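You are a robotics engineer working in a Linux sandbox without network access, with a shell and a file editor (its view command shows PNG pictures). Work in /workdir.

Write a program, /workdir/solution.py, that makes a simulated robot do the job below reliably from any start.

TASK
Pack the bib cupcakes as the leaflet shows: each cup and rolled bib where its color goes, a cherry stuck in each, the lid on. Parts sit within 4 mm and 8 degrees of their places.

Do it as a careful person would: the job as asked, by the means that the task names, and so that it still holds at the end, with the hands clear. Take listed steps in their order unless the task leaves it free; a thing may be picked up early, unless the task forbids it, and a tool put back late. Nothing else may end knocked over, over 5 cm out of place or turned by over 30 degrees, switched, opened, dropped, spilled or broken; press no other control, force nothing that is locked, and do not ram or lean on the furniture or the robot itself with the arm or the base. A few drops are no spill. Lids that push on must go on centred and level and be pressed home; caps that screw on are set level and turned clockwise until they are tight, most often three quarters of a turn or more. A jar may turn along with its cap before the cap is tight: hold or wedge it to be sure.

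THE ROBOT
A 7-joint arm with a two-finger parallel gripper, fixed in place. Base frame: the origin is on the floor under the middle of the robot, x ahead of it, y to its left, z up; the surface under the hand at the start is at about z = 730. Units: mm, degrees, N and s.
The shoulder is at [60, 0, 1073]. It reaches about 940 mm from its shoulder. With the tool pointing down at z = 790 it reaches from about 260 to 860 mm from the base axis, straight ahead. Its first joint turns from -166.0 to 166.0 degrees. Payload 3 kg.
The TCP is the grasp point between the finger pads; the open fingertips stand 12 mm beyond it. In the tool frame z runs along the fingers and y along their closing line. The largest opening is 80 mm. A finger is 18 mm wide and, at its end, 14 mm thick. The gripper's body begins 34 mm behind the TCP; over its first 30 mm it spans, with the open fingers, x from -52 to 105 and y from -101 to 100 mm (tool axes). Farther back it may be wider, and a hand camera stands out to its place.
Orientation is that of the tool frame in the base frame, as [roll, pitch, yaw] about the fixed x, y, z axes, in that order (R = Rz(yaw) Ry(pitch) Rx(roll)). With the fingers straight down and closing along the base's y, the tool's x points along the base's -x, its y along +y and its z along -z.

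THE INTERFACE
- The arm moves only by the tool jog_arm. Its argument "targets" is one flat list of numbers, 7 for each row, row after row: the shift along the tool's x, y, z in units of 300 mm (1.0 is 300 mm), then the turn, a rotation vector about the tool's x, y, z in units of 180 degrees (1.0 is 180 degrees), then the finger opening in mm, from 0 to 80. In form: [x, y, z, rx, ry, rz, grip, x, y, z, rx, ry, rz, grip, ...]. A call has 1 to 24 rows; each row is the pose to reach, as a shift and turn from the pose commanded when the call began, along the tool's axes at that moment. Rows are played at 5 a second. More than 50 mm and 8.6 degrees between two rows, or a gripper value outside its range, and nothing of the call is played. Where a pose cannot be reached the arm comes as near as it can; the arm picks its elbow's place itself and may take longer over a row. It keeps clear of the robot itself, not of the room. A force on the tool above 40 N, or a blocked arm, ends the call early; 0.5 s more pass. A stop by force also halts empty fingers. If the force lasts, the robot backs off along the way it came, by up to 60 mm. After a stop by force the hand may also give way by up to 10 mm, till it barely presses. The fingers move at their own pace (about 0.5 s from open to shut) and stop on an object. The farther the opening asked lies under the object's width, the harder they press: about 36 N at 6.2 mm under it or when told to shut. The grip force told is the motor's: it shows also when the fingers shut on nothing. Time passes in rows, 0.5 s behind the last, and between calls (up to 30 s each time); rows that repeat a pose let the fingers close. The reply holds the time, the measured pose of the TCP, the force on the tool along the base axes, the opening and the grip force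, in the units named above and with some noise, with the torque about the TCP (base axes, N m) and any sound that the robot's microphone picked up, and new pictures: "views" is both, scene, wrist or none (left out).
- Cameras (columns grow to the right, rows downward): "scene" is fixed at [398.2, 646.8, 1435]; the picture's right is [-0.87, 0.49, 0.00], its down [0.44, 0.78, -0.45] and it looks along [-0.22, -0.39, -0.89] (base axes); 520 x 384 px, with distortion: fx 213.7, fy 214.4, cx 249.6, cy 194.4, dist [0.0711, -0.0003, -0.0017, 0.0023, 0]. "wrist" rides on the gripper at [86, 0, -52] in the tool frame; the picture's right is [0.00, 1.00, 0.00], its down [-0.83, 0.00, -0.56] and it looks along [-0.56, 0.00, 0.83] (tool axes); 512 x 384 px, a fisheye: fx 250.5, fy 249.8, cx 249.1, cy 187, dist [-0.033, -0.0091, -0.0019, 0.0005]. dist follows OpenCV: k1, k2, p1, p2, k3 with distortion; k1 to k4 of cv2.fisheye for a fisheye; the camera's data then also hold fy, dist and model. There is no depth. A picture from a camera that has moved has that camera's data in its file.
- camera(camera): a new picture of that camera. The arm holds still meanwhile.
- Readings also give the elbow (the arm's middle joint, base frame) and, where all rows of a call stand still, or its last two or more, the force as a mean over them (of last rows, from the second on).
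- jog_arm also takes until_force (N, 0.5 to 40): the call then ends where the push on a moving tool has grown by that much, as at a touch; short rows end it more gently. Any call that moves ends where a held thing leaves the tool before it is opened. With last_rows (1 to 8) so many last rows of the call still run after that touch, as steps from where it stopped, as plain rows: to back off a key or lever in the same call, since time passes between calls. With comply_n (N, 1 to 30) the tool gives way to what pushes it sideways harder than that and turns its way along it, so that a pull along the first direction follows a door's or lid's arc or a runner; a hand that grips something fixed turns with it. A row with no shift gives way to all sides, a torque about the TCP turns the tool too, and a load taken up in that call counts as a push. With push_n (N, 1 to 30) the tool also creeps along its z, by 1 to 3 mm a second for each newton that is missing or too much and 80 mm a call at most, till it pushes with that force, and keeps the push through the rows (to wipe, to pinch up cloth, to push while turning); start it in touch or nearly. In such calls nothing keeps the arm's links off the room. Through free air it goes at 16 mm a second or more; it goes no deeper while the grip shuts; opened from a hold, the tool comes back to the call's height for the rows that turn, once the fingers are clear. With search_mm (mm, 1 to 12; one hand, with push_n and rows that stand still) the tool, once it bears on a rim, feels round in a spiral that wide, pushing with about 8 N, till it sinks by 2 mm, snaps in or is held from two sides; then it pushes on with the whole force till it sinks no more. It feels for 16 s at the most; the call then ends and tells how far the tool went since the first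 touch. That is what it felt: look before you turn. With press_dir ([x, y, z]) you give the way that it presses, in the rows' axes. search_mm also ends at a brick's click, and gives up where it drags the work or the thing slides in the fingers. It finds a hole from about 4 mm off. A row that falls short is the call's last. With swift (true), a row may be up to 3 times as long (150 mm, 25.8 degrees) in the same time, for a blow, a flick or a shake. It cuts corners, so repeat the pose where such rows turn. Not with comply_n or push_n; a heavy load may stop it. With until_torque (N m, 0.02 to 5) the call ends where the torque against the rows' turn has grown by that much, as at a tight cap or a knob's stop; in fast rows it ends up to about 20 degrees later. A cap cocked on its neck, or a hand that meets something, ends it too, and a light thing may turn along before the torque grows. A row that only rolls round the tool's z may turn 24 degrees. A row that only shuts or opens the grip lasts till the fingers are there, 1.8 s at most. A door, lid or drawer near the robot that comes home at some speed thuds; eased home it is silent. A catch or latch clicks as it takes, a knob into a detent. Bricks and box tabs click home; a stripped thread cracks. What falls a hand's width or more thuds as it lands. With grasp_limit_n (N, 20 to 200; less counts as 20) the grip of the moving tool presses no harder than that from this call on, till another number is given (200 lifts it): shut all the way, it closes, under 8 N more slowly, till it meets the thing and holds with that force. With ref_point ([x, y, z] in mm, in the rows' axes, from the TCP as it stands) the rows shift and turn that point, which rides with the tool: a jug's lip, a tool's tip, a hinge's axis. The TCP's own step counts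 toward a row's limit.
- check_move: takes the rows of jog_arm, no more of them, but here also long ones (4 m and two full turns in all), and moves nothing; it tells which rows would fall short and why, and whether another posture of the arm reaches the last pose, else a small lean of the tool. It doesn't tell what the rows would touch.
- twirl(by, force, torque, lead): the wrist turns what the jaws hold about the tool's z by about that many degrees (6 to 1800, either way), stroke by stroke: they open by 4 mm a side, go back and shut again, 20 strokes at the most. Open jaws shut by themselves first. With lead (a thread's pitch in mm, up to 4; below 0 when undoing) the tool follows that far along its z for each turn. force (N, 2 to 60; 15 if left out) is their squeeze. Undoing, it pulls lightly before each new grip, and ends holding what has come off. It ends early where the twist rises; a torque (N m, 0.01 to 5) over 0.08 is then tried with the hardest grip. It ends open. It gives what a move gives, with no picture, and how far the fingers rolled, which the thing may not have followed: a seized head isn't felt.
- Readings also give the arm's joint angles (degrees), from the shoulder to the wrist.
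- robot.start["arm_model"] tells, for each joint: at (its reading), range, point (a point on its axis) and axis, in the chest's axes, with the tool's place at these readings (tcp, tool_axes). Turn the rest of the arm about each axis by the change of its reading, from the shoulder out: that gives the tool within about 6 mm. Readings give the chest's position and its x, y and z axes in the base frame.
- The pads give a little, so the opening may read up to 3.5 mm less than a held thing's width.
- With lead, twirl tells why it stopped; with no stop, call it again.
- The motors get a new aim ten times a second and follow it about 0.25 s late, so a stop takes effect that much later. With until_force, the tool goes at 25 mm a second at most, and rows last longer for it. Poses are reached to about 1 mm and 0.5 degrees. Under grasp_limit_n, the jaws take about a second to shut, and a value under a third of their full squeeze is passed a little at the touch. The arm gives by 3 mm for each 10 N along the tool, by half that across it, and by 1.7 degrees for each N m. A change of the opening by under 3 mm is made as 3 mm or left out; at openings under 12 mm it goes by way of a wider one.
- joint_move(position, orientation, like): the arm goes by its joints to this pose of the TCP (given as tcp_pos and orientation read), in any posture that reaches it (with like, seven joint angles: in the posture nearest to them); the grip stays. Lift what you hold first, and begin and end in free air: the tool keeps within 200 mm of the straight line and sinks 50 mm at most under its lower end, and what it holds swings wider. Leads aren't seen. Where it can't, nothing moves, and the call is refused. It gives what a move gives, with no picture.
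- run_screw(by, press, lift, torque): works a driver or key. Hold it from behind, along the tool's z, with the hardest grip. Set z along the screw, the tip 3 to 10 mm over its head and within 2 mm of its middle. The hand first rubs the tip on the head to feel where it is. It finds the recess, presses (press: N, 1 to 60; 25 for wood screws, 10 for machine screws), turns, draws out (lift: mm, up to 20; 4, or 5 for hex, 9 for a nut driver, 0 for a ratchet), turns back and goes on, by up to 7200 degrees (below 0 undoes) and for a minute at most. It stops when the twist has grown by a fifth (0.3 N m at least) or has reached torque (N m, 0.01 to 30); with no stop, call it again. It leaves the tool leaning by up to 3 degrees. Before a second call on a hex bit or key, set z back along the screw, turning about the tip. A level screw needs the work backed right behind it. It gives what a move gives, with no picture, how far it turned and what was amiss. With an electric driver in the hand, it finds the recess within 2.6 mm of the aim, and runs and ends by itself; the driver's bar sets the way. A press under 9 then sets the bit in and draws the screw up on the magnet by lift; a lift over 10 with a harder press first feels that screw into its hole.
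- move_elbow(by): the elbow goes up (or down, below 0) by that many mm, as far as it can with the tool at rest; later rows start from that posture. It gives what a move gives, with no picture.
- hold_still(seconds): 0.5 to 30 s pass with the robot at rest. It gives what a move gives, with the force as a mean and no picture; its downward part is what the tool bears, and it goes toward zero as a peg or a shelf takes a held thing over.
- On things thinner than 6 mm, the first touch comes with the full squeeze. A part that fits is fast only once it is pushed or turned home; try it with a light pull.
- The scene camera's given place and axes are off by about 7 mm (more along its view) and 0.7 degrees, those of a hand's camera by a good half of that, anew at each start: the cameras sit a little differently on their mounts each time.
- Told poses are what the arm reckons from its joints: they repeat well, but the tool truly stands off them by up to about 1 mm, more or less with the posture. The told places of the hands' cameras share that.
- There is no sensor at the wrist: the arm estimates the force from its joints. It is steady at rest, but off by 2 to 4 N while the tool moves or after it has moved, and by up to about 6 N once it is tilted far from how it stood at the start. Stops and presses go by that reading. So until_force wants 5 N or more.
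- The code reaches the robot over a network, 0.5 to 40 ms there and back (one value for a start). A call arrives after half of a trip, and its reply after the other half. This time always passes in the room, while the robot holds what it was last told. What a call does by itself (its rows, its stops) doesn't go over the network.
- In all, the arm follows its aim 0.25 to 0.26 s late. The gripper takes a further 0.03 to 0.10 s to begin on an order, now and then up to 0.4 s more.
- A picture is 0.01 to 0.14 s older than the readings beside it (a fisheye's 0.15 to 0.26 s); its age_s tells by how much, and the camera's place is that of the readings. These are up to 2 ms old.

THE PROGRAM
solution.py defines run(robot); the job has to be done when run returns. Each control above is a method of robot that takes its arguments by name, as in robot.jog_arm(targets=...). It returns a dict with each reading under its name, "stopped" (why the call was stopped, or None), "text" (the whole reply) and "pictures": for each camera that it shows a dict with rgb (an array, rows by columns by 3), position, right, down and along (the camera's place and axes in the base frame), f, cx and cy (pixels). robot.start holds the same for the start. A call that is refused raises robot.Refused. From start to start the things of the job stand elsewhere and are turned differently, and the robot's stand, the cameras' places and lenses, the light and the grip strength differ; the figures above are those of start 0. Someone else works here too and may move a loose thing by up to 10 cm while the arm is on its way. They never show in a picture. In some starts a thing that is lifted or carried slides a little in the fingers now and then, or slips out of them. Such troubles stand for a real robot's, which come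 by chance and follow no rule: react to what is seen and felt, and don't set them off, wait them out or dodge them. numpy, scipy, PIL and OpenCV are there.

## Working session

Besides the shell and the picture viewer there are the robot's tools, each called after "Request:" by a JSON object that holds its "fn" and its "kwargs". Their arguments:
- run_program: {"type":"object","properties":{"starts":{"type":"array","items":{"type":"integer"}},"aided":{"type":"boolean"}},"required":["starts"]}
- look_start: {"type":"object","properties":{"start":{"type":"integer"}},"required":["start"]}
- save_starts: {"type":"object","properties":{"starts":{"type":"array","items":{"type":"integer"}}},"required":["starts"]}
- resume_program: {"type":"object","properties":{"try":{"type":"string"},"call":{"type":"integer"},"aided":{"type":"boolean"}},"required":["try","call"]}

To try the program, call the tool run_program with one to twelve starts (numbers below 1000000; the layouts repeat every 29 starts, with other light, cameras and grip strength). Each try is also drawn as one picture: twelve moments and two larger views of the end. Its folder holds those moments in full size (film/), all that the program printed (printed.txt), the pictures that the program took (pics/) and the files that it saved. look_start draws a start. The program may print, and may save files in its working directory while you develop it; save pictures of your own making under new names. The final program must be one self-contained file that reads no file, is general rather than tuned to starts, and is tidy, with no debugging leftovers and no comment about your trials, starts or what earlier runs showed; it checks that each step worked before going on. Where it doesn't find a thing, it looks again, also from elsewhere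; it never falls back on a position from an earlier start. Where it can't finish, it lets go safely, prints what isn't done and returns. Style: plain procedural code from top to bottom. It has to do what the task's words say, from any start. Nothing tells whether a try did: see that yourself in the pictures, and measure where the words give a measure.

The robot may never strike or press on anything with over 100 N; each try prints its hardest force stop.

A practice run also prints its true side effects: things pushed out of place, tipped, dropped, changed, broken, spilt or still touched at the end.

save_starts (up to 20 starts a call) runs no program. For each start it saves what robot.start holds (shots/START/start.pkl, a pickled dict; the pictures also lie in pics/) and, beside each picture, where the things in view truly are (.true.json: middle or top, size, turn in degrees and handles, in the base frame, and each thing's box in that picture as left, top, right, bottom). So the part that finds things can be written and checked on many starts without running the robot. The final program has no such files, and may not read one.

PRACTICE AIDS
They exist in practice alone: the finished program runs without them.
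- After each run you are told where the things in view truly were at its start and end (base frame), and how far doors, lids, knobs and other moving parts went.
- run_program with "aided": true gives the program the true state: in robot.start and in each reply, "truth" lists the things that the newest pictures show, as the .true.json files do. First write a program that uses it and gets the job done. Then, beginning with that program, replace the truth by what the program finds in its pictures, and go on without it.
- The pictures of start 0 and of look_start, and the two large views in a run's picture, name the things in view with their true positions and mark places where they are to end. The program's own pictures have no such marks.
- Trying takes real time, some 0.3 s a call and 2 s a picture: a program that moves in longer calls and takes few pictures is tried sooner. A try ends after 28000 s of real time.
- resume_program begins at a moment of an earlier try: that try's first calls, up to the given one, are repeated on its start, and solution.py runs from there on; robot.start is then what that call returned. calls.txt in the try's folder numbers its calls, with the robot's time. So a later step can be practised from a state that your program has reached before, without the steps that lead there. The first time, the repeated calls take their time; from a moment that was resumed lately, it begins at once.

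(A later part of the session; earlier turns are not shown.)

```bash
cd /workdir; sed -n 1,340p src/e_job.py
```

```text
# ---------------------------------------------------------------- taking and setting down

# For each kind: tilts of the hand and openings to take it with, grip force, widths that show it is held, how far it
# may sit off along and about the tool's axes, opening that lets it go, how far over its seat it is looked at, how far
# it may be left to sink by itself, and the step between the turns in which it may sit.
HANDLING = {
    "insert": {"tilts": [0, -10, -20, 10], "openings": [34], "force": 30, "widths": (0.3, 4.5),
               "play": (3, 0.5, 3, 1, 4, 1), "release": 20, "hover": 42, "drop": 0, "step": 180},
    "cup": {"tilts": [0, -8, -16, 8, 16], "openings": [20, 15], "force": 24, "widths": (0.6, 8),
            "play": (1, 0.5, 2, 1, 3, 0.5), "release": 13, "hover": 42, "drop": 2, "step": 15},
    "bib": {"tilts": [0, -8, -16, 8, 16], "openings": [68, 58], "force": 24, "widths": (38, 50),
            "play": (1, 0.3, 2, 0.5, 3, 0.01), "release": 55, "hover": 44, "drop": 7, "step": 15},
    "cherry": {"tilts": [0, -15, 15, -30, 27, 38], "openings": [34, 26, 23], "force": 20, "widths": (13, 19),
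               "play": (0.7, 0.5, 1.5, 3, 3, 3), "release": 28, "hover": 38, "drop": 7, "step": 15},
    "lid": {"tilts": [0, 8, 14, 20, 25, 30, -10], "openings": [40], "force": 200, "widths": (14, 20),
            "play": (2, 0.5, 2, 1, 3, 1), "release": 34, "hover": 82, "drop": 0, "step": 90},
}
# Tilts of the hand for a thing that lies on its side: to set it upright, and only to lay it elsewhere.
RIGHTING = {"cup": [-48, -43, -53], "bib": [-41, -46, -36], "cherry": [-39, -45, -33, -51]}
SHIFTING = {"cup": [-26, -34, 24], "bib": [0, -12, 12, -24], "cherry": [0, -12, 12, -24, 24, -33]}
BACK = 62.0             # how far before a grip the hand stops to look
LIFT = 85.0


def lying(thing):
    return lean(thing) > 45


def in_block(thing):
    return thing["kind"] == "cherry" and not lying(thing) and size(blocks() - thing["p"]).min() < 8


def perched(thing):
    """Whether a round thing rests on something else than the tray or the table."""
    return thing["p"][2] > rested(thing)["p"][2] + 6


def grips(thing, tilts):
    """Poses in which the hand can take a thing, each with a cost."""
    kind, options = thing["kind"], []
    if kind == "cherry" and lying(thing):
        for tilt, angle, back, aside, rise in itertools.product(tilts, (0, -12, 12, -24, 24, -44, 44), (0, 180), (0, -4, 4),
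                                                                (1.6, 3.5, 5.5) if perched(thing) else (1.6,)):
            astride = tilt > 0 if back else tilt < 0        # the fingertips then stand on both sides of the stick
            if (not astride or abs(angle) < 30) and (abs(tilt) < 35 or not (back or aside)) and (abs(tilt) < 15 or rise < 4):
                heading = bearing(thing["R"][:, 2]) + angle + back
                low = TIPS * np.cos(np.radians(tilt)) + 9 * abs(np.sin(np.radians(tilt)))
                pose = aimed(thing["p"] + UP * (low + rise - BALL) + way(heading) * aside, heading, tilt)
                options.append((abs(tilt - tilts[0]) / 8 + abs(angle) / 12 + abs(aside) / 3 + rise / 2, pose))
        return options
    turns = [(abs(tilt) / 10, heading, tilt) for tilt in tilts for heading in range(0, 360, HANDLING[kind]["step"])]
    heights, shorts = {"insert": (PLATE + 19, PLATE + 27), "bib": (45, 49.5), "cherry": (2,), "lid": (99.8,)}.get(kind), (0,)
    if kind in ROUND and lying(thing):
        thing = posed(thing, middle_of(thing), bearing(thing["R"][:, 2]), lean(thing))
        turns = [(number / 2 + abs(spin) / 6, heading + spin, tilt + sign * lean(thing)) for number, tilt in enumerate(tilts)
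                 for heading, sign in ((0, 1), (180, -1)) for spin in (0, -11, 11)
                 if abs(tilt + sign * lean(thing)) < (60 if kind == "cup" else 120)]
        heights, shorts = (45, 49.5, 38), (0, 6)
    for cost, heading, tilt in turns:
        R = thing["R"] @ axes([0, 0, 0, heading, tilt, 0])
        if kind == "cup":
            for side in -1, 1:
                wall = world(thing, UP * 37.5 + side * 26 * way(heading + 90) - way(heading) * tilt / 10)
                options.append((cost, pose_of(wall, turn(-9.5 * side * thing["R"] @ way(heading)) @ R)))
        else:
            options += [(cost + 4 * (number > 0) + short / 8, pose_of(world(thing, UP * height) - short * R[:, 2], R))
                        for number, height in enumerate(heights) for short in shorts]
    return options


def in_hand(thing, pose):
    """A thing in the frame of the tool; a round one is turned about its axis to face as the tool does."""
    load = inside(tool_at(pose), thing)
    if load["kind"] in ROUND:
        load["R"] = align(-UP, load["R"][:, 2]) @ FLIP
    return load


def seat_pose(load, goal):
    R = goal["R"] @ load["R"].T
    return pose_of(goal["p"] - R @ load["p"], R)


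def tightness(room):
    return 0.3 * max(0, 10 - room)


def plan_drop(load, goals, start, joints, ease, least):
    """The number of the best of the goals that the arm can bring its load to; None if there is none."""
    how, options = HANDLING[load["kind"]], []
    for number, goal in enumerate(goals):
        seat = seat_pose(load, goal)
        room = clearance([shifted(seat, UP * how["drop"])], how["release"])
        if room > least:
            options.append((tightness(room) * 3 + abs(seat[3] - start[3]) / 200, number, seat))
    for _, number, seat in sorted(options, key=lambda option: option[0]):
        hover = shifted(seat, UP * how["hover"])
        if within_reach([hover, seat], ease) and route(start, joints, hover, how["widths"][1], load, ease, [seat]):
            return number
    return None


def before(grip, back=BACK):
    return shifted(grip, -back * axes(grip)[:, 2])


def apart(one, two):
    """How unlike two poses are, in mm and degrees together."""
    return size(one[:3] - two[:3]) + abs(one - two)[3:].max()


def plan_grip(thing, tilts, goals, eases=EASE, least=1.0):
    """The best grip and opening from which the thing can be brought to one of the goals; None if there is none."""
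    how, options = HANDLING[thing["kind"]], []
    for cost, grip in grips(thing, tilts):
        shut = clearance([grip], np.mean(how["widths"]), skip=thing)
        cost += abs(grip[3] - S["pose"][3]) / 100 + min(apart(before(grip), S["pose"]), 20) / 5
        cost += sum(max(0, 9 - apart(grip, blocked) / 4) for blocked in S["blocked"])
        for number, opening in enumerate(how["openings"]) if shut > least else []:
            room = clearance([before(grip, back) for back in (0, 4, 8, 13, 20, 30, 45, BACK)], opening, skip=thing)
            if room > least:
                options.append((cost + number + tightness(min(room, shut)) + 4 * (room < 2.5), grip, opening))
            if room > 7:
                break
    for ease in eases:
        for _, grip, opening in sorted(options, key=lambda option: option[0]):
            lifted = shifted(grip, UP * LIFT)
            if within_reach([before(grip), grip, lifted], ease):
                found = route(S["pose"], S["joints"], before(grip), opening, None, ease, [grip, lifted])
                forget(thing)
                works = found and (not goals or plan_drop(in_hand(thing, grip), goals, lifted, found[1], ease, 2) is not None)
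                S["things"].append(thing)
                if works:
                    return grip, opening
    return None


def check_near(thing, view):
    """Measure a thing again from close by, and make sure that its neighbours are where they were."""
    if thing["kind"] == "cherry":
        thing["p"] = search(dict(thing, R=np.eye(3)), [view], 12)[0]["p"]
    share = refit(thing, [view], 8)
    if share < 0.4 or (thing["kind"] in ROUND and share + (showing(thing, [view]) or 0) < 0.95):
        raise Trouble("the %s is not where it was" % name(thing))
    if thing["kind"] == "cherry" and follow_up(S["tray"], [view]) and in_block(thing):
        across = view["tool"]["R"][:, 1]        # gripped beside its hole, the stick would bind
        off = blocks()[size(blocks() - thing["p"]).argmin()] - thing["p"]
        thing["p"] = thing["p"] + across * np.clip(off @ across, -1.5, 1.5)
    for other in S["things"]:
        if other["kind"] in ("cup", "bib") and not other.get("packed") and size(other["p"] - thing["p"]) < 170:
            seen = showing(other, [view])
            if seen is not None and seen < 0.25:
                raise Trouble("the %s has moved" % name(other))


def lifts_tray(cherry):
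    """Draw a gripped cherry a little way out of its block, and see whether the block comes along."""
    first = look()
    pixels = project(first, cherry["p"] + grid(range(-24, 25, 2), range(-24, 25, 2), [-26]))
    play([shifted(S["pose"], UP * 10)], 2.5)
    one, two = (sample((shade(view, "wood") + shade(view, "brown")) * first["open"], pixels) for view in (first, look()))
    return np.minimum(one, two).sum() > 0.8 * np.maximum(one, two).sum()


def take(thing, tilts, goals):
    """Go to a thing, look at it once more, grip it and lift it."""
    how, looked = HANDLING[thing["kind"]], None
    for _ in range(5):
        found = plan_grip(thing, tilts, goals)
        if found is None:
            raise Trouble("no way to take the %s" % name(thing))
        grip, S["opening"] = found
        if looked is not None and apart(before(grip), looked) < 10:
            break
        if not travel([before(grip)], [grip]):
            raise Trouble("no way to the %s" % name(thing))
        looked = S["pose"]
        check_near(thing, look())
    else:
        raise Trouble("the %s does not stay in its place" % name(thing))
    move([before(grip)])
    if not feel_to(grip, 6 if thing["kind"] == "lid" else 2.5):
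        S["blocked"].append(grip)
        play([before(grip)])
        raise Trouble("the hand met something on its way to the %s" % name(thing))
    set_grip(0, grasp_limit_n=how["force"])
    if not how["widths"][0] < S["width"] < how["widths"][1]:
        S["blocked"].append(grip)
        set_grip(found[1])
        play([before(grip)])
        raise Trouble("the grip on the %s failed" % name(thing))
    load = in_hand(thing, S["pose"])
    centred = [0, 1] if thing["kind"] == "cup" else [1]
    load["p"][centred] = in_hand(thing, grip)["p"][centred]
    if in_block(thing) and lifts_tray(thing):
        play([grip], 2)
        set_grip(found[1])
        play([before(grip)])
        raise Trouble("the cherry binds in its block")
    forget(thing)
    S["load"], S["taken"], S["blocked"] = load, grip, []
    play([shifted(S["pose"], UP * 16)], 4)
    check_grip()
    move([shifted(grip, UP * LIFT)])


def holding():
    low, high = HANDLING[S["load"]["kind"]]["widths"]
    return low < S["width"] < high and S["squeeze"] > 10


def check_grip():
    if not holding():
        raise Trouble("the %s has slipped out of the hand" % name(S["load"]))


def measure_load(jammed=False):
    """Look how the load sits in the hand. Returns the picture, for what it shows beside the load.

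    One picture tells little about depth, so a round thing keeps its depth unless it has plainly slid or turned.
    """
    check_grip()
    view, load, kind = look(), S["load"], S["load"]["kind"]
    tool, spread = view["tool"], np.array(HANDLING[kind]["play"])
    best = outside(tool, load)
    least = fit(best, [view], spread * ([0.005, 1, 1, 1, 0.005, 1] if kind in ROUND else 1), 4, tool) + 0.18
    if least < 0.5 or (kind == "cherry" and (jammed or size(local(tool, best["p"]) - load["p"]) > 1.7)):
        best, least = outside(tool, load), 0.35
    for angle, x, z in itertools.product((0, -12, 12), (0, -4, 4), (0, 5)):
        if least > (0.85 if kind == "cherry" else 0.75):
            break
        held = outside(tool, outside(make("slide", [x, 0, z], turn([0, angle, 0])), load))
        if kind == "cherry":
            fit(held, [view], spread * [1, 1, 1, 0.005, 0.005, 0.005], 6, tool)
            aim_stick(held, [view], fan(range(0, 13 + abs(angle), 2), 2) @ held["R"].T)
        share = fit(held, [view], spread, 4, tool)
        if share > least:
            best, least = held, share + 0.12
    S["load"] = in_hand(best, S["pose"])
    if kind != "lid":
        cover(view, shell(best))
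    return view


def lower(seat, kind):
    """Lower the load to its seat, feeling for what is in the way. Returns whether it got there."""
    how = HANDLING[kind]
    move([shifted(seat, UP * how["hover"])])
    for _ in range(how["drop"]):
        if min(clearance([seat], opening) for opening in (S["width"], how["release"])) < 1.2:
            seat = shifted(seat, UP)
    beyond = {"insert": 3, "lid": 3, "cup": -1.3}.get(kind, 0)
    play([shifted(seat, -UP * beyond)], max(2, how["hover"] / 21), until_force=6)
    if S["pose"][2] < seat[2] + 3:
        return True
    check_grip()
    move([shifted(S["pose"], UP * 10)])
    return False


def check_box(kind, view):
    """Measure the box again past the load. Returns whether it is where it was."""
    if kind != "lid":
        return track_box([view], 5)
    box = dict(S["box"])        # what shows through the lid is too vague to go by
    if refit(box, [view], 5) < 0.3 or size(box["p"] - S["box"]["p"]) > 5:
        raise Trouble("the box is not where it was")
    return True


def bring(task):
    """Carry the load over its place, look again at both and lower it until it sits."""
    kind, number, jams = task[0], None, 0
    for _ in range(5 if kind == "lid" else 8):
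        check_grip()
        for ease in EASE:
            number = plan_drop(S["load"], goals_of(task), S["pose"], S["joints"], ease, 0.5) if number is None else number
        if number is None:
            raise Trouble("no way to set the %s down" % name(S["load"]))
        planned = seat_pose(S["load"], goals_of(task)[number])
        if not travel([shifted(planned, UP * HANDLING[kind]["hover"])], [planned]):
            raise Trouble("no way to carry the %s" % name(S["load"]))
        view = measure_load(jams > 0)
        if not check_box(kind, view) and (kind != "insert" or jams):
            find_box()
            number = None
            continue
        if kind == "cup":
            follow_up(S["insert"], [view])
        seat = seat_pose(S["load"], goals_of(task)[number])
        if size(seat[:3] - planned[:3]) < 6:
            aside = way(seat[3] + (0, 0, 0, 180, 90, -90)[jams % 6]) * (jams > 1) * (2.2 if kind == "cherry" else 1.4)
            if lower(shifted(seat, aside), kind):
                return
            jams += 1
    raise Trouble("the %s does not go into its place" % name(S["load"]))


def let_go(place, task=None):
    """Open the fingers and draw the hand up. Returns the thing, which is entered at a place as packed or loose."""
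    thing, S["load"] = dict(S["load"], p=place["p"], R=place["R"], packed=task), None
    S["things"].append(thing)
    if thing["kind"] not in ROUND:
        keep(thing)
    set_grip(max(HANDLING[thing["kind"]]["release"], S["width"] + 9))
    play([before(S["pose"], 14) if lying(thing) else shifted(S["pose"], UP * 16)], 4)
    move([shifted(S["pose"], UP * 35)])
    return thing


def set_down(seat):
    """Lower the load from above a pose until it rests, and let it go."""
    feel_to(shifted(seat, -UP))
    return let_go(outside(tool_at(S["pose"]), S["load"]))


def put_back():
    """Set the load down where it was taken; if there is no way there, where it is."""
    seat = S["taken"]
    if not travel([shifted(seat, UP * up) for up in (40, 70)], [seat]):
        seat = shifted(S["pose"], UP * (TABLE - shell(outside(tool_at(S["pose"]), S["load"]))[:, 2].min()))
    lose(set_down(seat))


# ---------------------------------------------------------------- things that lie on their side

def room_at(points, skip):
    return np.min([distance(thing, points) for thing in S["things"] if thing is not skip], 0)


def lay_out(thing):
    """Lay a thing on a free part of the tray, with its foot towards the robot. Returns it as it lies there."""
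    take(thing, SHIFTING[thing["kind"]], None)
    load, held = S["load"], outside(tool_at(S["pose"]), S["load"])
    spots = world(S["tray"], grid(range(-80, 81, 20), range(-140, 81, 20), [5 + BALL]))
    costs = abs(size(spots[:, :2]) - 620) - 8 * np.minimum(room_at(spots, None), 80)
    for spot, angle in itertools.product(spots[costs.argsort()[:6]], (20, 45, -5, 70)):
        place = dict(held, R=rz(bearing(spot) + angle - bearing(held["R"][:, 2])) @ held["R"])
```

```bash
cd /workdir; sed -n 341,700p src/e_job.py
```

```text
        place["p"] = spot - place["R"][:, 2] * MIDDLE[thing["kind"]]
        seat = seat_pose(load, rested(place))
        if clearance([seat], HANDLING[thing["kind"]]["release"]) > 2 and travel([shifted(seat, UP * 40)], [seat]):
            return set_down(seat)
    raise Trouble("no place to lay the %s down" % name(thing))


def sweep(cherry):
    """With the shut fingers, push a cherry that lies against something out into the open."""
    ball, tip, options = cherry["p"], world(cherry, -UP * STICK), []
    least = min(BALL, room_at(ball, cherry)) - 0.7
    for heading, length in itertools.product(yaw(S["tray"]) + np.arange(0, 360, 15), (16, 24, 34, 44)):
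        path = np.linspace(2, length, 12)[:, None] * way(heading)
        room = room_at(ball + path, cherry)
        if room.min() > least:
            cost = length / 8 - min(room[-1], 34) + 6 * (room_at(tip + path, cherry).min() < 1)
            for angle, aside, outward in itertools.product(range(0, 360, 90), (0, -3, 3), (0, 14)):
                R = turn(outward * way(bearing(ball) - 90)) @ axes([0, 0, 0, heading + angle, 0, 0])
                half, low = (14.2 if angle % 180 else 9), 9 * abs(R[2, 0]) + 14.2 * abs(R[2, 1])
                tips = ball - way(heading) * (BALL + half + 3 + outward / 7) + way(heading + 90) * aside + UP * (low + 1.4)
                options.append((cost + half / 3 + abs(aside) + outward / 2, pose_of(tips - TIPS * R[:, 2], R),
                                way(heading) * (length + 3)))
    for _, start, push in sorted(options, key=lambda option: option[0]):
        end, over = shifted(start, push), shifted(start, UP * 50)
        if clearance(steps(start, [end], 4), 0, skip=cherry) > 1.2 and clearance(steps(over, [start], 5), 0) > 0.5:
            S["opening"] = 0.0
            if travel([over], [start, end]):
                if feel_to(start, 1.5):
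                    feel_to(end)
                play([shifted(S["pose"], UP * 12 - unit(push) * 3)], 4)
                move([shifted(S["pose"], UP * 40)])
                cherry["p"] = ball + push
                return cherry
    raise Trouble("the cherry cannot be freed")


def make_ready(thing, task):
    """Measure a thing that lies on its side, and shift it until the hand can take it so as to set it upright."""
    kind = thing["kind"]
    for attempt in range(6):
        if attempt or kind != "cherry":
            examine(thing)
        if kind == "cherry" and lying(thing):
            measure_stick(thing)
        if not lying(thing) or plan_grip(thing, RIGHTING[kind], goals_of(task), EASE[:2 + attempt // 2], 3.0):
            return thing
        if kind == "cherry" and not perched(thing) and not plan_grip(thing, SHIFTING[kind], None, EASE, 3.0):
            thing = sweep(thing)
        else:
            thing = lay_out(thing)
    raise Trouble("no way to set the %s upright" % name(thing))


# ---------------------------------------------------------------- things that are too far out

def near_rim():
    """From the middle of the tray to the middle of its rim on the robot's side."""
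    rims = np.array([[0, -183, 0], [0, 183, 0], [-128, 0, 0], [128, 0, 0]]) @ S["tray"]["R"].T
    return rims[size(S["tray"]["p"] + rims).argmin()]


def slide_tray(shift):
    """Pinch the rim of the tray and slide it over the table."""
    tray, rim = S["tray"], near_rim()
    S["opening"] = 24.0
    for aside, side in itertools.product((0, -35, 35, -70, 70), (90, -90)):
        grip = aimed(tray["p"] + rim + way(bearing(rim) + 90) * aside + UP * (7.5 + TIPS), bearing(rim) + side)
        end = shifted(grip, shift)
        if clearance(steps(before(grip), [grip], 8), 24, skip=tray) > 3 and travel([before(grip)], [grip, end]):
            if feel_to(grip, 1.5):
                set_grip(0, grasp_limit_n=30)
                if 0.5 < S["width"] < 9:
                    play([end], 5, until_force=15)
                    tray["p"] = tray["p"] + (S["pose"] - grip)[:3] * [1, 1, 0]
                set_grip(24)
            move([before(S["pose"])])
            return
    raise Trouble("no way to take hold of the tray")


def draw_near(thing):
    """Draw the tray towards the robot if a thing on it is too far out for the hand. Returns whether it was drawn."""
    tray, length = S["tray"], min(size(thing["p"][:2]) - 830, 110)
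    if length < 30 or floor_at(thing["p"]) == TABLE or (S["home"] is not None and size(S["home"] - tray["p"]) > 25):
        return False
    tilts, least = (SHIFTING[thing["kind"]], 3.0) if lying(thing) else (HANDLING[thing["kind"]]["tilts"], 1.0)
    if S["failures"][sort_of(thing)] < 2 and (length < 55 or plan_grip(thing, tilts, None, EASE, least)):
        return False
    for part, angle in itertools.product((1, 0.6), (0, -15, 15, -30, 30)):
        shift = way(bearing(near_rim()) + angle) * length * part
        if all(distance(S[key], shell(tray) + shift * share).min() > 4 for key in ("box", "lid") for share in (0.3, 0.6, 1)):
            S["home"] = tray["p"] if S["home"] is None else S["home"]
            slide_tray(shift)
            return True
    return False


def return_tray():
    """Slide the tray back to where it was drawn from."""
    for angle in 0, 50, -40, 90:
        S["opening"] = 80.0
        if track_tray(visit(overlook(S["tray"]["p"] + UP * 5, 225, 0.27, [angle, angle + 20]))):
            if size(S["home"] - S["tray"]["p"]) < 15:
                return
            slide_tray(S["home"] - S["tray"]["p"])
    raise Trouble("the tray is not back in its place")


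# ---------------------------------------------------------------- the steps of the leaflet

def packed():
    return {thing["packed"]: thing for thing in S["things"] if thing.get("packed")}


def open_tasks():
    return [task for task in TASKS if task not in packed()]


def next_task():
    """Among things of one kind the order is free: one that has failed twice waits for the others."""
    tasks = open_tasks()
    return min((task for task in tasks if task[0] == tasks[0][0]), key=lambda task: S["failures"][task[:2]] // 2)


def enter(thing, task):
    """Count a thing as packed."""
    thing["packed"], S["failures"][task[:2]] = task, 0
    S["lost"].pop(task[:2], None)


def under(task):
    """The packed thing that takes a cup, bib or cherry."""
    kind = {"cup": "insert", "bib": "cup", "cherry": "bib"}[task[0]]
    return next(thing for done, thing in packed().items() if done[0] == kind and done[2] in (task[2], (0, 0)))


def goals_of(task):
    """The place of a thing in the box, in each of the turns in which it may sit there."""
    kind, box = task[0], S["box"]
    if kind == "cherry":
        p = world(under(task), UP * 55.5) + UP * 11.2
    elif kind in ROUND:
        holes = world(S["insert"], grid([-40.5, 40.5], [-40.5, 40.5], [0]))
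        p = holes[size(holes - world(box, [*task[2], 0])).argmin()]
        p[2] = TABLE + BOX_FLOOR + (3 if kind == "bib" else 0)
    else:
        p = world(box, UP * (BOX_FLOOR if kind == "insert" else BOX_SHOULDER))
    return [make("goal", p, rz(yaw(box) + angle)) for angle in range(0, 360, HANDLING[kind]["step"])]


def sits(thing, task):
    """Whether a thing is in its place."""
    goal = dict(thing, **{key: goals_of(task)[0][key] for key in "pR"})
    off = middle_of(thing) - middle_of(goal)
    if thing["kind"] in ("cup", "cherry"):      # beside its hole, it would stand high or lean
        return size(off[:2]) < 5.7 and -5.5 < off[2] < 3.4 and lean(thing) < 9
    askew = 0 if thing["kind"] == "bib" else abs(wrap(yaw(thing) - yaw(goal), HANDLING[thing["kind"]]["step"]))
    return size(off) < 3.8 and max(lean(thing), askew) < 7.5


def inspect():
    """A picture of the box from above, which is measured again in it."""
    S["opening"] = 80.0
    box = S["box"]
    nearest = np.clip(S["pose"][3] - bearing(box["p"]), -30, 110)
    views = visit(overlook(box["p"] + UP * 60, 95, 0, [nearest, 45, 0]))
    if not track_box(views) and not S["lid"].get("packed"):
        find_box()
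        views = visit(overlook(box["p"] + UP * 60, 95, 0))
    return views


def confirm(thing):
    """Make sure that a thing that was set down sits in its place; if not, it counts as loose again."""
    task = thing["packed"]
    if thing["kind"] == "cherry" or refit(thing, inspect(), 4) < 0.35 or not sits(thing, task):
        lose(thing)
        if thing["kind"] in ROUND:
            track_box(examine(thing))
        else:
            thing = find_flat(thing["kind"])
        if not sits(thing, task):
            raise Trouble("the %s is not in its place" % name(thing))
    enter(thing, task)


def check_packed():
    """Make sure that the box is where it was, and the cherries that are packed."""
    views = inspect()
    for thing in packed().values():
        seen = showing(thing, views) if thing["kind"] == "cherry" else None
        if seen is not None and seen < 0.4:
            confirm(thing)


def choose(sort):
    """Find the thing that is to be packed next; after failures, another one."""
    kind, lost, failures = sort[0], S["lost"].get(sort), S["failures"][sort]
    if kind not in ROUND:
        thing = S[kind] if lost is None else find_flat(kind)
        if kind == "insert" or size((thing["p"] - S["box"]["p"])[:2]) > 150:
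            check_packed()
        return thing
    if lost is not None and abs(local(S["box"], lost["p"])[:2]).max() < 80 and failures % 6 < 4:
        forget(lost)
        thing = find_near(sort, lost["p"])
        if thing is not None:
            return thing
    found = read_tray(sort)
    if not found or failures % 6 == 5 or (lost is not None and len(found) < missing(sort)):
        return find_fallen(sort, S["lost"].pop(sort, S["tray"])["p"])
    if kind == "cherry":
        found.sort(key=lambda thing: (lying(thing), -room_at(thing["p"], thing)))
    else:
        found.sort(key=lambda thing: (not lying(thing), abs(size(thing["p"][:2]) - 620)))
    thing = found[failures // 2 % len(found)]
    if kind != "cherry" and not lying(thing) and failures and thing["share"] < 0.6:
        examine(thing)
    return thing


def pack(task):
    """One step of the leaflet: take a thing, set it in its place and check it."""
    kind = task[0]
    if S["load"] is None:
        thing = choose(task[:2])
        if sits(thing, task):
            enter(thing, task)
            return
        if kind in ROUND and draw_near(thing):
            raise Trouble("the %s was too far out" % name(thing))
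        if kind in ROUND and lying(thing):
            thing = make_ready(thing, task)
        take(thing, RIGHTING[kind] if kind in ROUND and lying(thing) else HANDLING[kind]["tilts"], goals_of(task))
        if kind in ("cherry", "lid"):
            measure_load()
    bring(task)
    if kind == "lid":
        play([shifted(S["pose"], -UP * 6)], 1, until_force=12)
    held = outside(tool_at(S["pose"]), S["load"])
    confirm(let_go(min(goals_of(task), key=lambda goal: abs(wrap(yaw(goal) - yaw(held)))), task))


def recover(task):
    """After a step that failed: see whether the load is still held, get the hand clear and look round again."""
    kind, failures = task[0], S["failures"][task[:2]]
    if S["load"] is not None:
        set_grip(0)
        if not holding():
            fallen, S["load"] = outside(tool_at(S["pose"]), S["load"]), None
            lose(fallen)
            if kind not in ROUND:
                keep(make(kind, np.r_[middle_of(fallen)[:2], TABLE + 20], rz(yaw(fallen))))
    elif kind not in ROUND and S["front"]:
        lose(S[kind])
    if S["pose"][2] < TABLE + 150:
        play([shifted(S["pose"], UP * (TABLE + 150 - S["pose"][2]))], 20)
    if S["load"] is not None and (failures % 2 == 0 or kind == "lid"):
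        put_back()
    if S["load"] is None and kind in ROUND and failures % 2 == 0:
        follow_up(under(task), inspect())
    if S["load"] is None and S["front"] and failures % 3 == 0:
        find_box()
        find_flat("lid")


def attempt(step, *details):
    """Carry out a step. Returns whether it worked."""
    try:
        step(*details)
        return True
    except (Trouble, S["robot"].Refused) as trouble:
        print("Trouble: %s." % trouble)
        return False


def work_on(task):
    if not S["calibrated"]:
        calibrate(survey())
    if not S["front"]:
        find_front()
    pack(task)


def last_look():
    """See whether the cherries are still in their places under the lid, whose haze makes them pink."""
    views = views_round(S["box"]["p"] + UP * 60, 110, 0.1)
    for task, thing in packed().items():
        seen = [showing(dict(thing, colour="rosy"), [view]) for view in views] if task[0] == "cherry" else []
        if max((share for share in seen if share is not None), default=1) < 0.6:
            thing["packed"] = None


def withdraw():
    S["opening"] = 80.0 if S["load"] is None else S["opening"]
    angle = bearing(S["pose"])
    if not travel([aimed(way(angle) * reach + UP * (TABLE + 260), angle + 30) for reach in (560, 480, 640)]):
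        move([shifted(S["pose"], UP * 60)])


def run(robot):
    begin(robot)
    task = None
    while open_tasks():
        task = next_task() if S["load"] is None else task
        if S["failures"][task[:2]] >= 12:
            break
        if not attempt(work_on, task):
            S["failures"][task[:2]] += 1
            attempt(recover, task)
    if S["load"] is not None:
        attempt(put_back)
    if S["load"] is None and S["home"] is not None:
        attempt(return_tray)
    if not open_tasks():
        attempt(last_look)
    attempt(withdraw)
    for kind, colour, place in open_tasks():
        print("Not done: the %s at %s in the box." % (name({"kind": kind, "colour": colour}), place))
    if not open_tasks():
        print("The box is packed.")
```

```bash
cd /workdir; cat dev/ev.sh dev/tr.sh; cat dev/hook.py; ls runs/039_start1002; dev/ev.sh 039_start1002 1 2000 170 | tail -120
```

```text
#!/bin/bash
# ev.sh RUN FROM TO: the notable events of a trace
./tr.sh $1 ${2:-0} ${3:-9999} ${4:-140} | grep -v 'fit box\|find_flat\|: elbow\|calibrate\|confirm: fit\|bring: fit\|STOP force\|survey'
#!/bin/bash
# tr.sh RUN FROM TO : compact trace between call numbers
awk -v a=${2:-0} -v b=${3:-9999} '{n=substr($1,2)+0; if(n>=a&&n<=b)print}' /workdir/runs/$1*/trace.txt | sed 's/stopped in row [0-9]*: the force on the tool changed by as much as was aske\?d\?/force/; s/  */ /g' | cut -c1-${4:-170}


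# ---------------- dev: recording and tracing
import pickle, time, copy, traceback
np.set_printoptions(suppress=True, precision=1, linewidth=170)
KIND={'cupcake box':'box','card insert':'insert','clear lid':'lid','baking cup':'cup','rolled bib':'bib','felt cherry pick':'cherry','bib tray':'tray'}
class Rec:
    def __init__(s, robot):
        s.r = robot; s.start = robot.start; s.Refused = robot.Refused; s.log = []; s.n = 0; s.pic = 0; s.stack = []; s.shares = []
        s.truth = robot.start.get('truth', []); s.add('start', {}, robot.start); s.out = open('trace.txt', 'w')
    def add(s, call, kw, rep):
        e = {k: v for k, v in rep.items() if k not in ('pictures', 'text')}
        e['n'] = s.n; e['call'] = call; e['tag'] = '/'.join(s.stack); e['kw'] = {k: v for k, v in kw.items() if k != 'targets'}
        e['row'] = kw.get('targets', [])[-7:]
        e['text'] = [l for l in rep['text'].split('\n') if l.split(':')[0] not in rep]
        e['pictures'] = {c: {k: v for k, v in p.items() if k != 'rgb'} for c, p in (rep.get('pictures') or {}).items()}
        if e['pictures'] and 'truth' in rep: s.truth = rep['truth']
        if e['pictures'] and s.n: s.pic += 1
        if s.n: e['S'] = copy.deepcopy({k: v for k, v in S.items() if k not in ('robot', 'arm')})
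        s.log.append(e)
        if s.n and rep.get('stopped'): say('STOP', rep['stopped'][:70], np.array(rep['tcp_pos']), 'F', np.array(rep['wrist_force']), 'w', rep['gripper_width'])
        if call == 'joint_move': say('elbow', np.array(rep['joint angles']).round(), 't', rep['time_s'], 'moved', np.array(rep['tcp_pos']) - S['pose'][:3])
        for k in rep:
            if 'sound' in k: say('SOUND', rep[k])
    def __getattr__(s, call):
        def f(**kw):
            drop = call == 'jog_arm' and inject(s, kw)
            rep = getattr(s.r, call)(**kw); s.n += 1
            if drop: rep = dict(rep, stopped='test drop')
            pass; s.add(call, kw, rep); return rep
        return f
DROP = {}
PLANNED = {}
def inject(s, kw):
    ld = S.get('load')
    if ld is None or ld['kind'] not in DROP or s.stack not in (['take'], ['bring']): return False
    key = (ld['kind'], ld['colour'], len(open_tasks()))
    if key not in PLANNED:
        rng = np.random.default_rng(int(abs(S['box']['p'][0] * 1000)) + len(open_tasks()))
        PLANNED[key] = None if rng.random() > DROP[ld['kind']] else rng.uniform(-0.3, 0.95)
    f = PLANNED[key]; T = np.array(kw['targets']).reshape(-1, 7)
    if f is None or np.linalg.norm(T[-1, :3]) * 300 < 55 or (s.stack == ['take'] and f >= 0): return False
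    k = len(T) - 2 if f < 0 else min(int(f * len(T)), len(T) - 2)
    T = np.vstack([T, T[-1:], T[-1:]])[:k + 3]; T[k + 1:, 6] = min(80, S['width'] + 16); kw['targets'] = T.ravel().tolist()
    PLANNED[key] = None; say('DROP', name(ld), '%.2f' % f)
    return True
def say(*a):
    R = S['robot']; print('c%d p%d %s:' % (R.n, R.pic, '/'.join(R.stack[-2:])), *a, file=R.out, flush=True)
def versus(t):
    mid = world(t, UP * {'box':18,'insert':24,'lid':48,'cup':19,'bib':28,'tray':9,'cherry':-12.7}.get(t['kind'], 0))
    T = [x for x in S['robot'].truth if KIND.get(x['name']) == t['kind']]
    if not T: return 'at %s lean %.0f' % (t['p'], lean(t))
    x = min(T, key=lambda x: size(mid - x['centre'])); out = 'err %s' % (mid - x['centre'])
    if t['kind'] in ('box', 'insert', 'lid', 'tray'): out += ' yaw %.1f' % wrap(yaw(t) - x['yaw'], 90)
    if t['kind'] == 'cherry' and x['tilt'] > 45: out += ' dir %.0f' % wrap(bearing(-t['R'][:, 2]) - x['yaw'] - 90)
    return out + ' lean %.1f/%d' % (lean(t), x['tilt'])
def trace(fname):
    f = globals()[fname]
    def g(*a, **k):
        R = S['robot']; R.stack.append(fname); t0 = time.process_time()
        try: r = f(*a, **k)
        except Trouble as e:
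            if not getattr(e, 'said', 0): say('TROUBLE', e); e.said = 1
            raise
        finally: R.stack.pop()
        if fname == 'take': say('took', name(S['load']), 'pose', S['pose'].round(), 'w', S['width'], 'j', S['joints'].round())
        if fname == 'lower': say('seated' if r else 'JAM', 'pose', S['pose'], 'dz %.1f' % (S['pose'][2] - a[0][2]), 'j', S['joints'].round())
        if fname in ('examine', 'find_flat'): t = a[0] if fname == 'examine' else r; say(fname, name(t), t['p'], versus(t), {k: round(float(t[k]), 2) for k in ('score', 'share', 'mark') if k in t})
        if fname == "spots_near": say("spots", a[1], [(t["p"].round().tolist(), round(float(t["score"]), 2)) for t in r])
        if fname == 'lifts_tray': say('lifts', r)
        if fname == "slide_tray": say("slid", a[0], S["tray"]["p"])
        if fname == 'sweep': say('swept to', r['p'])
        if fname == 'measure_load': say('load', S['load']['p'], S['load']['R'][:, 2].round(2).tolist(), 'w', S['width'], versus(outside(tool_at(S['pose']), S['load'])), R.shares[0], max(R.shares), len(R.shares)); R.shares = []
        if fname == 'measure_stick': say('stick', versus(a[0]))
        if fname == 'calibrate': say('lens', S['lens'].round(2).tolist(), [(t['kind'], round(float(t.get('score', 0)), 2)) for t in S['things']])
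        if fname == 'plan_grip' and (r is None or time.process_time() - t0 > 3): say('plan', r, '%.1fs' % (time.process_time() - t0))
        if fname == 'read_tray': say('tray', [(name(t) + '*' * int(lying(t)), round(float(t.get('share', t.get('score', 0))), 2)) for t in S['things'] if t['kind'] in ROUND and 'score' in t and not t.get('packed')])
        return r
    globals()[fname] = g
for _n in '''survey calibrate find_front find_box inspect read_tray take check_near plan_grip bring measure_load let_go confirm measure_stick lay_out
  slide_tray last_look lifts_tray find_near spots_near lower examine find_flat find_fallen sweep put_back recover withdraw'''.split():
    if _n in globals(): trace(_n)
_fit = fit
def fit(t, *a, **k):
    q = _fit(t, *a, **k)
    if not {'read_tray', 'measure_load', 'examine', 'measure_stick'} & set(S['robot'].stack): say('fit', name(t), '%.2f' % q, versus(t))
    if 'measure_load' in S['robot'].stack: S['robot'].shares.append(round(float(q), 2))
    return q
_run = run
RESUME = None
if RESUME:
    import base64, zlib
    _begin = begin
    def begin(robot):
        old, arm_model = pickle.loads(zlib.decompress(base64.b64decode(RESUME)))
        robot.start = dict(arm_model, **robot.start); start = robot.start
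        robot.start = dict(start, **arm_model); _begin(robot); S.update(old)
        for kind in ('box', 'tray', 'insert', 'lid', 'leaflet'): S[kind] = next((t for t in S['things'] if t['kind'] == kind), S[kind])
        if 'orientation' in start: note(start)
def run(robot):
    R = Rec(robot); S['robot'] = R
    try: _run(R)
    except Exception: say(traceback.format_exc()); raise
    finally: pickle.dump(R.log, open('log.pkl', 'wb'))
calls.txt
film
film.png
log.pkl
pics
printed.txt
solution.py
trace.txtdev/ev.sh: line 3: ./tr.sh: No such file or directory
```

```bash
cd /workdir/dev; ./ev.sh 039_start1002 1 2000 150 | grep -v 'plan_grip' | awk 'NR>45' | head -130
```

```text
c188 p48 take/check_near: fit green bib 0.93 err [ 0.8 -1.4 -0.4] lean 80.7/81
c193 p48 lay_out: took green bib pose [600. 239. 850. 222. -0. -0.] w 45.8 j [ -2. 29. 26. 118. -20. 37. -184.]
c202 p50 : examine green bib [569.3 207.4 751.8] err [ 0.6 -0.3 -0.6] lean 80.5/81 {'score': 0.84, 'share': 0.86}
c202 p50 : plan None 0.4s
c204 p51 take/check_near: fit green bib 0.70 err [ 2.2 0.4 -0.6] lean 80.5/81
c209 p51 lay_out: took green bib pose [607. 234. 850. 34. -0. -0.] w 46.1 j [ 28. 27. -5. 117. 4. 36. -14.]
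c218 p53 : examine green bib [565.7 208.9 751.9] err [ 0.5 -0.8 -0.6] lean 80.8/81 {'score': 0.84, 'share': 0.88}
c218 p53 : plan None 0.4s
c220 p54 take/check_near: fit green bib 0.96 err [ 0.4 -0.9 -0.6] lean 80.8/81
c225 p54 lay_out: took green bib pose [598. 238. 849. 222. -0. 0.] w 46.1 j [ -1. 28. 25. 118. -19. 37. -185.]
c233 p55 recover: fit brown cup 0.92 err [ 0.2 -0.2 -0. ] lean 0.0/0
c237 p57 : tray [('green bib*', 0.92), ('blue bib', 0.89), ('pink bib', 0.87), ('yellow bib', 0.83)]
c239 p58 take/check_near: fit blue bib 0.94 err [ 0.5 1.2 -0.8] lean 0.0/0
c243 p58 take: DROP blue bib -0.23
c244 p58 take: STOP test drop [688.5 217.1 863.8] F [-0.4 0.6 -1.8] w 61.4
c244 p58 take: TROUBLE the arm stopped: test drop
c250 p60 : tray [('green bib*', 0.88), ('blue bib', 0.89), ('pink bib', 0.9), ('yellow bib', 0.87)]
c252 p61 take/check_near: fit blue bib 0.94 err [ 0.6 1.1 -0.8] lean 0.0/0
c257 p61 : took blue bib pose [689. 217. 865. 90. 0. 0.] w 45.4 j [ 13. 35. 6. 100. -5. 45. -68.]
c259 p62 bring: load [ 0.4 -0.1 44.9] [-0.0, -0.0, -1.0] w 45.4 err [-0.2 1.1 0.3] lean 0.1/0 0.9 0.9 1
c261 p62 bring: seated pose [346.7 578.6 785.5 88.6 -0.1 0. ] dz 3.6 j [ 53. 42. 12. 104. -13. 36. -17.]
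c270 p65 : tray [('green bib*', 0.91), ('pink bib', 0.87), ('yellow bib', 0.86)]
c272 p66 take/check_near: fit pink bib 0.93 err [ 0.5 0.9 -0.8] lean 0.0/0
c277 p66 : took pink bib pose [693. 327. 864. 92. -0. 0.] w 45.1 j [ 23. 43. 5. 86. -4. 51. -63.]
c277 p66 bring: DROP pink bib 0.87
c278 p66 bring: STOP test drop [402.5 476.9 823.7] F [ 0.3 -0.7 0. ] w 61.1
c278 p66 bring: TROUBLE the arm stopped: test drop
c285 p68 find_near: spots [402.6 476.8 735. ] [([403.0, 477.0, 733.0], 0.89)]
c289 p70 find_near: examine pink bib [403.1 475. 738.2] err [ 0.9 -0.5 1.2] lean 1.1/0 {'score': 0.89, 'share': 0.96}
c294 p72 : tray [('green bib*', 0.92), ('yellow bib', 0.87)]
c296 p73 take/check_near: fit yellow bib 0.92 err [ 0.3 1.3 -0.8] lean 0.0/0
c301 p73 : took yellow bib pose [569. 332. 864. 93. -0. 0.] w 45.8 j [ 20. 27. 13. 115. -9. 39. -54.]
c301 p73 bring: DROP yellow bib 0.25
c302 p73 bring: STOP test drop [446.3 415.2 863.1] F [ 0.5 -1.1 -0.3] w 61.8
c302 p73 bring: TROUBLE the arm stopped: test drop
c308 p75 : tray [('green bib*', 0.92), ('yellow bib*', 0.76)]
c312 p77 : examine yellow bib [472.8 378.7 747.9] err [ 0.1 -0.6 0.2] lean 81.0/81 {'score': 0.83, 'share': 0.86}
c312 p77 : plan None 0.4s
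c314 p78 take/check_near: fit yellow bib 0.93 err [ 0.3 -0.5 0.2] lean 81.0/81
c319 p78 lay_out: took yellow bib pose [429. 378. 846. -2. -12. 11.] w 46.4 j [ 32. 20. 11. 130. 23. 34. 25.]
c329 p80 : examine yellow bib [608.8 308.2 752.9] err [ 0.5 -0.3 0.3] lean 81.0/81 {'score': 0.83, 'share': 0.87}
c329 p80 : plan None 1.6s
c331 p81 take/check_near: fit yellow bib 0.86 err [1.1 0.1 0.3] lean 81.0/81
c336 p81 lay_out: took yellow bib pose [640. 341. 845. 47. -0. 0.] w 46.1 j [ 25. 38. 6. 98. -5. 44. -13.]
c345 p83 : examine yellow bib [609. 308.1 752.9] err [ 0.5 -0.4 0.3] lean 81.0/81 {'score': 0.83, 'share': 0.87}
c345 p83 : plan None 1.9s
c347 p84 take/check_near: fit yellow bib 0.91 err [ 1.1 -0.4 0.3] lean 81.0/81
c352 p84 lay_out: took yellow bib pose [639. 341. 846. 228. -0. -0.] w 46.1 j [ -0. 45. 36. 97. -33. 49. -178.]
c361 p86 : examine yellow bib [607.9 309.3 753.2] err [-0.1 -0.6 0.4] lean 81.2/81 {'score': 0.83, 'share': 0.86}
c361 p86 : plan None 2.1s
c363 p87 take/check_near: fit yellow bib 0.86 err [ 0. -0.5 0.4] lean 81.2/81
c368 p87 lay_out: took yellow bib pose [639. 341. 845. 46. 0. 0.] w 46.1 j [ 26. 38. 5. 98. -4. 44. -13.]
c377 p89 : examine yellow bib [609.3 308.3 753.1] err [ 0.9 -0.2 0.3] lean 81.2/81 {'score': 0.83, 'share': 0.86}
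c377 p89 : plan None 2.1s
c379 p90 take/check_near: fit yellow bib 0.96 err [ 1.2 -0.5 0.3] lean 81.2/81
c384 p90 lay_out: took yellow bib pose [639. 340. 845. 229. 0. -0.] w 46.1 j [ -2. 45. 37. 97. -34. 50. -178.]
c393 p92 : examine yellow bib [608.2 308.9 753.1] err [ 0.3 -0.1 0.3] lean 81.2/81 {'score': 0.83, 'share': 0.88}
c393 p92 : plan None 2.2s
c395 p93 take/check_near: fit yellow bib 0.87 err [ 0.5 -0.2 0.3] lean 81.2/81
c400 p93 lay_out: took yellow bib pose [639. 341. 845. 46. -0. 0.] w 46.1 j [ 24. 38. 7. 98. -5. 44. -13.]
c408 p94 recover: fit brown cup 0.81 err [ 0.8 -0. -0. ] lean 0.0/0
c412 p96 : tray [('green bib*', 0.94), ('yellow bib*', 0.89)]
c416 p98 : examine green bib [566.1 210.1 752.9] err [ 0.3 -1.2 0.2] lean 81.0/81 {'score': 0.86, 'share': 0.84}
c418 p99 take/check_near: fit green bib 0.88 err [ 1. -0.3 0.2] lean 81.0/81
c423 p99 : took green bib pose [604. 242. 849. 39. -36. 0.] w 46.4 j [ 28. 46. -2. 81. -6. 88. -11.]
c423 p99 bring: DROP green bib 0.12
c424 p99 bring: STOP test drop [568.6 303.1 849.1] F [ 0.6 -1.2 -0.2] w 62.4
c424 p99 bring: TROUBLE the arm stopped: test drop
c441 p105 : tray [('green bib*', 0.47), ('yellow bib*', 0.82)]
c445 p107 : examine green bib [578. 284.2 787. ] err [ 0.2 1.5 -0.7] lean 151.9/152 {'score': 0.82, 'share': 0.69}
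c445 p107 : plan None 0.1s
c445 p107 lay_out/take: plan None 0.0s
c445 p107 lay_out/take: TROUBLE no way to take the green bib
c448 p108 recover: fit brown cup 0.95 err [-0.2 -1.2 -0. ] lean 0.0/0
c452 p110 : tray [('green bib*', 0.46), ('yellow bib*', 0.86)]
c456 p112 : examine yellow bib [610.9 308.9 752.9] err [ 0.1 -0.3 0.2] lean 81.0/82 {'score': 0.87, 'share': 0.84}
c456 p112 : plan None 1.2s
c458 p113 take/check_near: fit yellow bib 0.76 err [ 0.5 -0.1 0.2] lean 81.0/82
c463 p113 lay_out: took yellow bib pose [640. 342. 845. 48. -0. -0.] w 46.1 j [ 34. 38. -4. 98. 3. 44. -19.]
c472 p115 : examine yellow bib [595.2 182.8 753.4] err [-0. -0.2 1. ] lean 80.6/81 {'score': 0.87, 'share': 0.84}
c474 p116 take/check_near: fit yellow bib 0.79 err [0.6 0.5 1. ] lean 80.6/81
c479 p116 : took yellow bib pose [634. 213. 850. 43. -35. 11.] w 44.5 j [ 27. 52. -8. 71. 3. 95. -25.]
c482 p117 bring: load [30.9 0.6 39.3] [-0.7, -0.01, -0.71] w 44.5 err [0.3 0.5 0.2] lean 0.5/1 1.0 1.0 1
c484 p117 bring: seated pose [325. 495.5 788.1 103.6 44.7 -0.6] dz 1.4 j [ 43. 32. 17. 125. 107. 24. -151.]
c492 p119 : tray [('green bib', 0.38)]
c496 p121 examine: TROUBLE the green bib is not where it was
c502 p123 : tray [('green bib', 0.39)]
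c506 p125 find_fallen/find_near: spots [543.6 267.6 735. ] []
c510 p127 find_fallen/find_near: spots [732.1 204.1 735. ] []
c515 p129 find_fallen/find_near: spots [416.1 108.3 735. ] []
c521 p131 find_fallen/find_near: spots [568.5 504.4 735. ] []
c526 p133 find_fallen/find_near: spots [249.2 350.4 735. ] []
c531 p135 find_fallen/find_near: spots [289.8 702.6 735. ] []
c536 p137 find_fallen/find_near: spots [-34.3 428.6 735. ] []
c541 p139 find_fallen/find_near: spots [-47.5 758.5 735. ] []
c541 p139 find_fallen: TROUBLE no green bib was found
c543 p140 recover: fit brown cup 0.87 err [ 0.5 -1.1 -0. ] lean 0.0/0
c556 p146 : tray [('green bib', 0.41)]
c560 p148 : examine green bib [594.5 273.9 777.3] err [-4. 3.4 -1.6] lean 124.6/151 {'score': 0.82, 'share': 0.51}
c564 p150 : examine green bib [596.5 274.3 777.3] err [-3.7 2.9 -1.6] lean 124.6/151 {'score': 0.82, 'share': 0.53}
c564 p150 : plan None 4.7s
c566 p151 take/check_near: fit green bib 0.71 err [-7.2 1.7 -1.6] lean 124.6/151
c568 p152 take/check_near: fit green bib 0.77 err [-6.6 0.1 -1.6] lean 124.6/151
c570 p153 take/check_near: fit green bib 0.61 err [-4.6 -0.4 -1.6] lean 124.6/151
c572 p154 take/check_near: fit green bib 0.68 err [-3.6 -0.3 -1.6] lean 124.6/151
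c574 p155 take/check_near: fit green bib 0.66 err [-3.3 -1.9 -1.6] lean 124.6/151
c574 p155 lay_out/take: TROUBLE the green bib does not stay in its place
c578 p156 : tray [('green bib', 0.43)]
c582 p158 examine: TROUBLE the green bib is not where it was
c585 p159 recover: fit brown cup 0.89 err [ 0.4 -1.4 -0. ] lean 0.0/0
c587 p160 : tray [('green bib', 0.47)]
c591 p162 examine: TROUBLE the green bib is not where it was
c603 p167 : tray [('green bib', 0.38)]
c607 p169 : examine green bib [569.6 288.4 775.4] err [-0.4 3.5 -8.2] lean 137.3/151 {'score': 0.81, 'share': 0.56}
c611 p171 : examine green bib [569.4 290.5 775.4] err [ 0.1 2.9 -8.2] lean 137.3/151 {'score': 0.81, 'share': 0.56}
c611 p171 : plan None 2.6s
c613 p172 take/check_near: fit green bib 0.51 err [ 2.2 -1. -8.2] lean 137.3/151
c617 p172 lay_out/take: TROUBLE the hand met something on its way to the green bib
c620 p173 recover: fit brown cup 0.93 err [ 0.2 -0.9 -0. ] lean 0.0/0
c622 p174 : tray [('green bib', 0.4)]
c626 p176 examine: TROUBLE the green bib is not where it was
c629 p177 : tray [('green bib', 0.41)]
c633 p179 find_fallen/find_near: spots [656.3 303.1 735. ] []
c637 p181 find_fallen/find_near: spots [732.2 203.7 735. ] []
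c641 p183 find_fallen/find_near: spots [568.8 504.1 735. ] []
c646 p185 find_fallen/find_near: spots [416.2 108. 735. ] []
c652 p187 find_fallen/find_near: spots [249.4 350.3 735. ] []
c656 p189 find_fallen/find_near: spots [290.2 702.4 735. ] []
c660 p191 find_fallen/find_near: spots [-34.1 428.6 735. ] []
c665 p193 find_fallen/find_near: spots [-47.1 758.5 735. ] []
```

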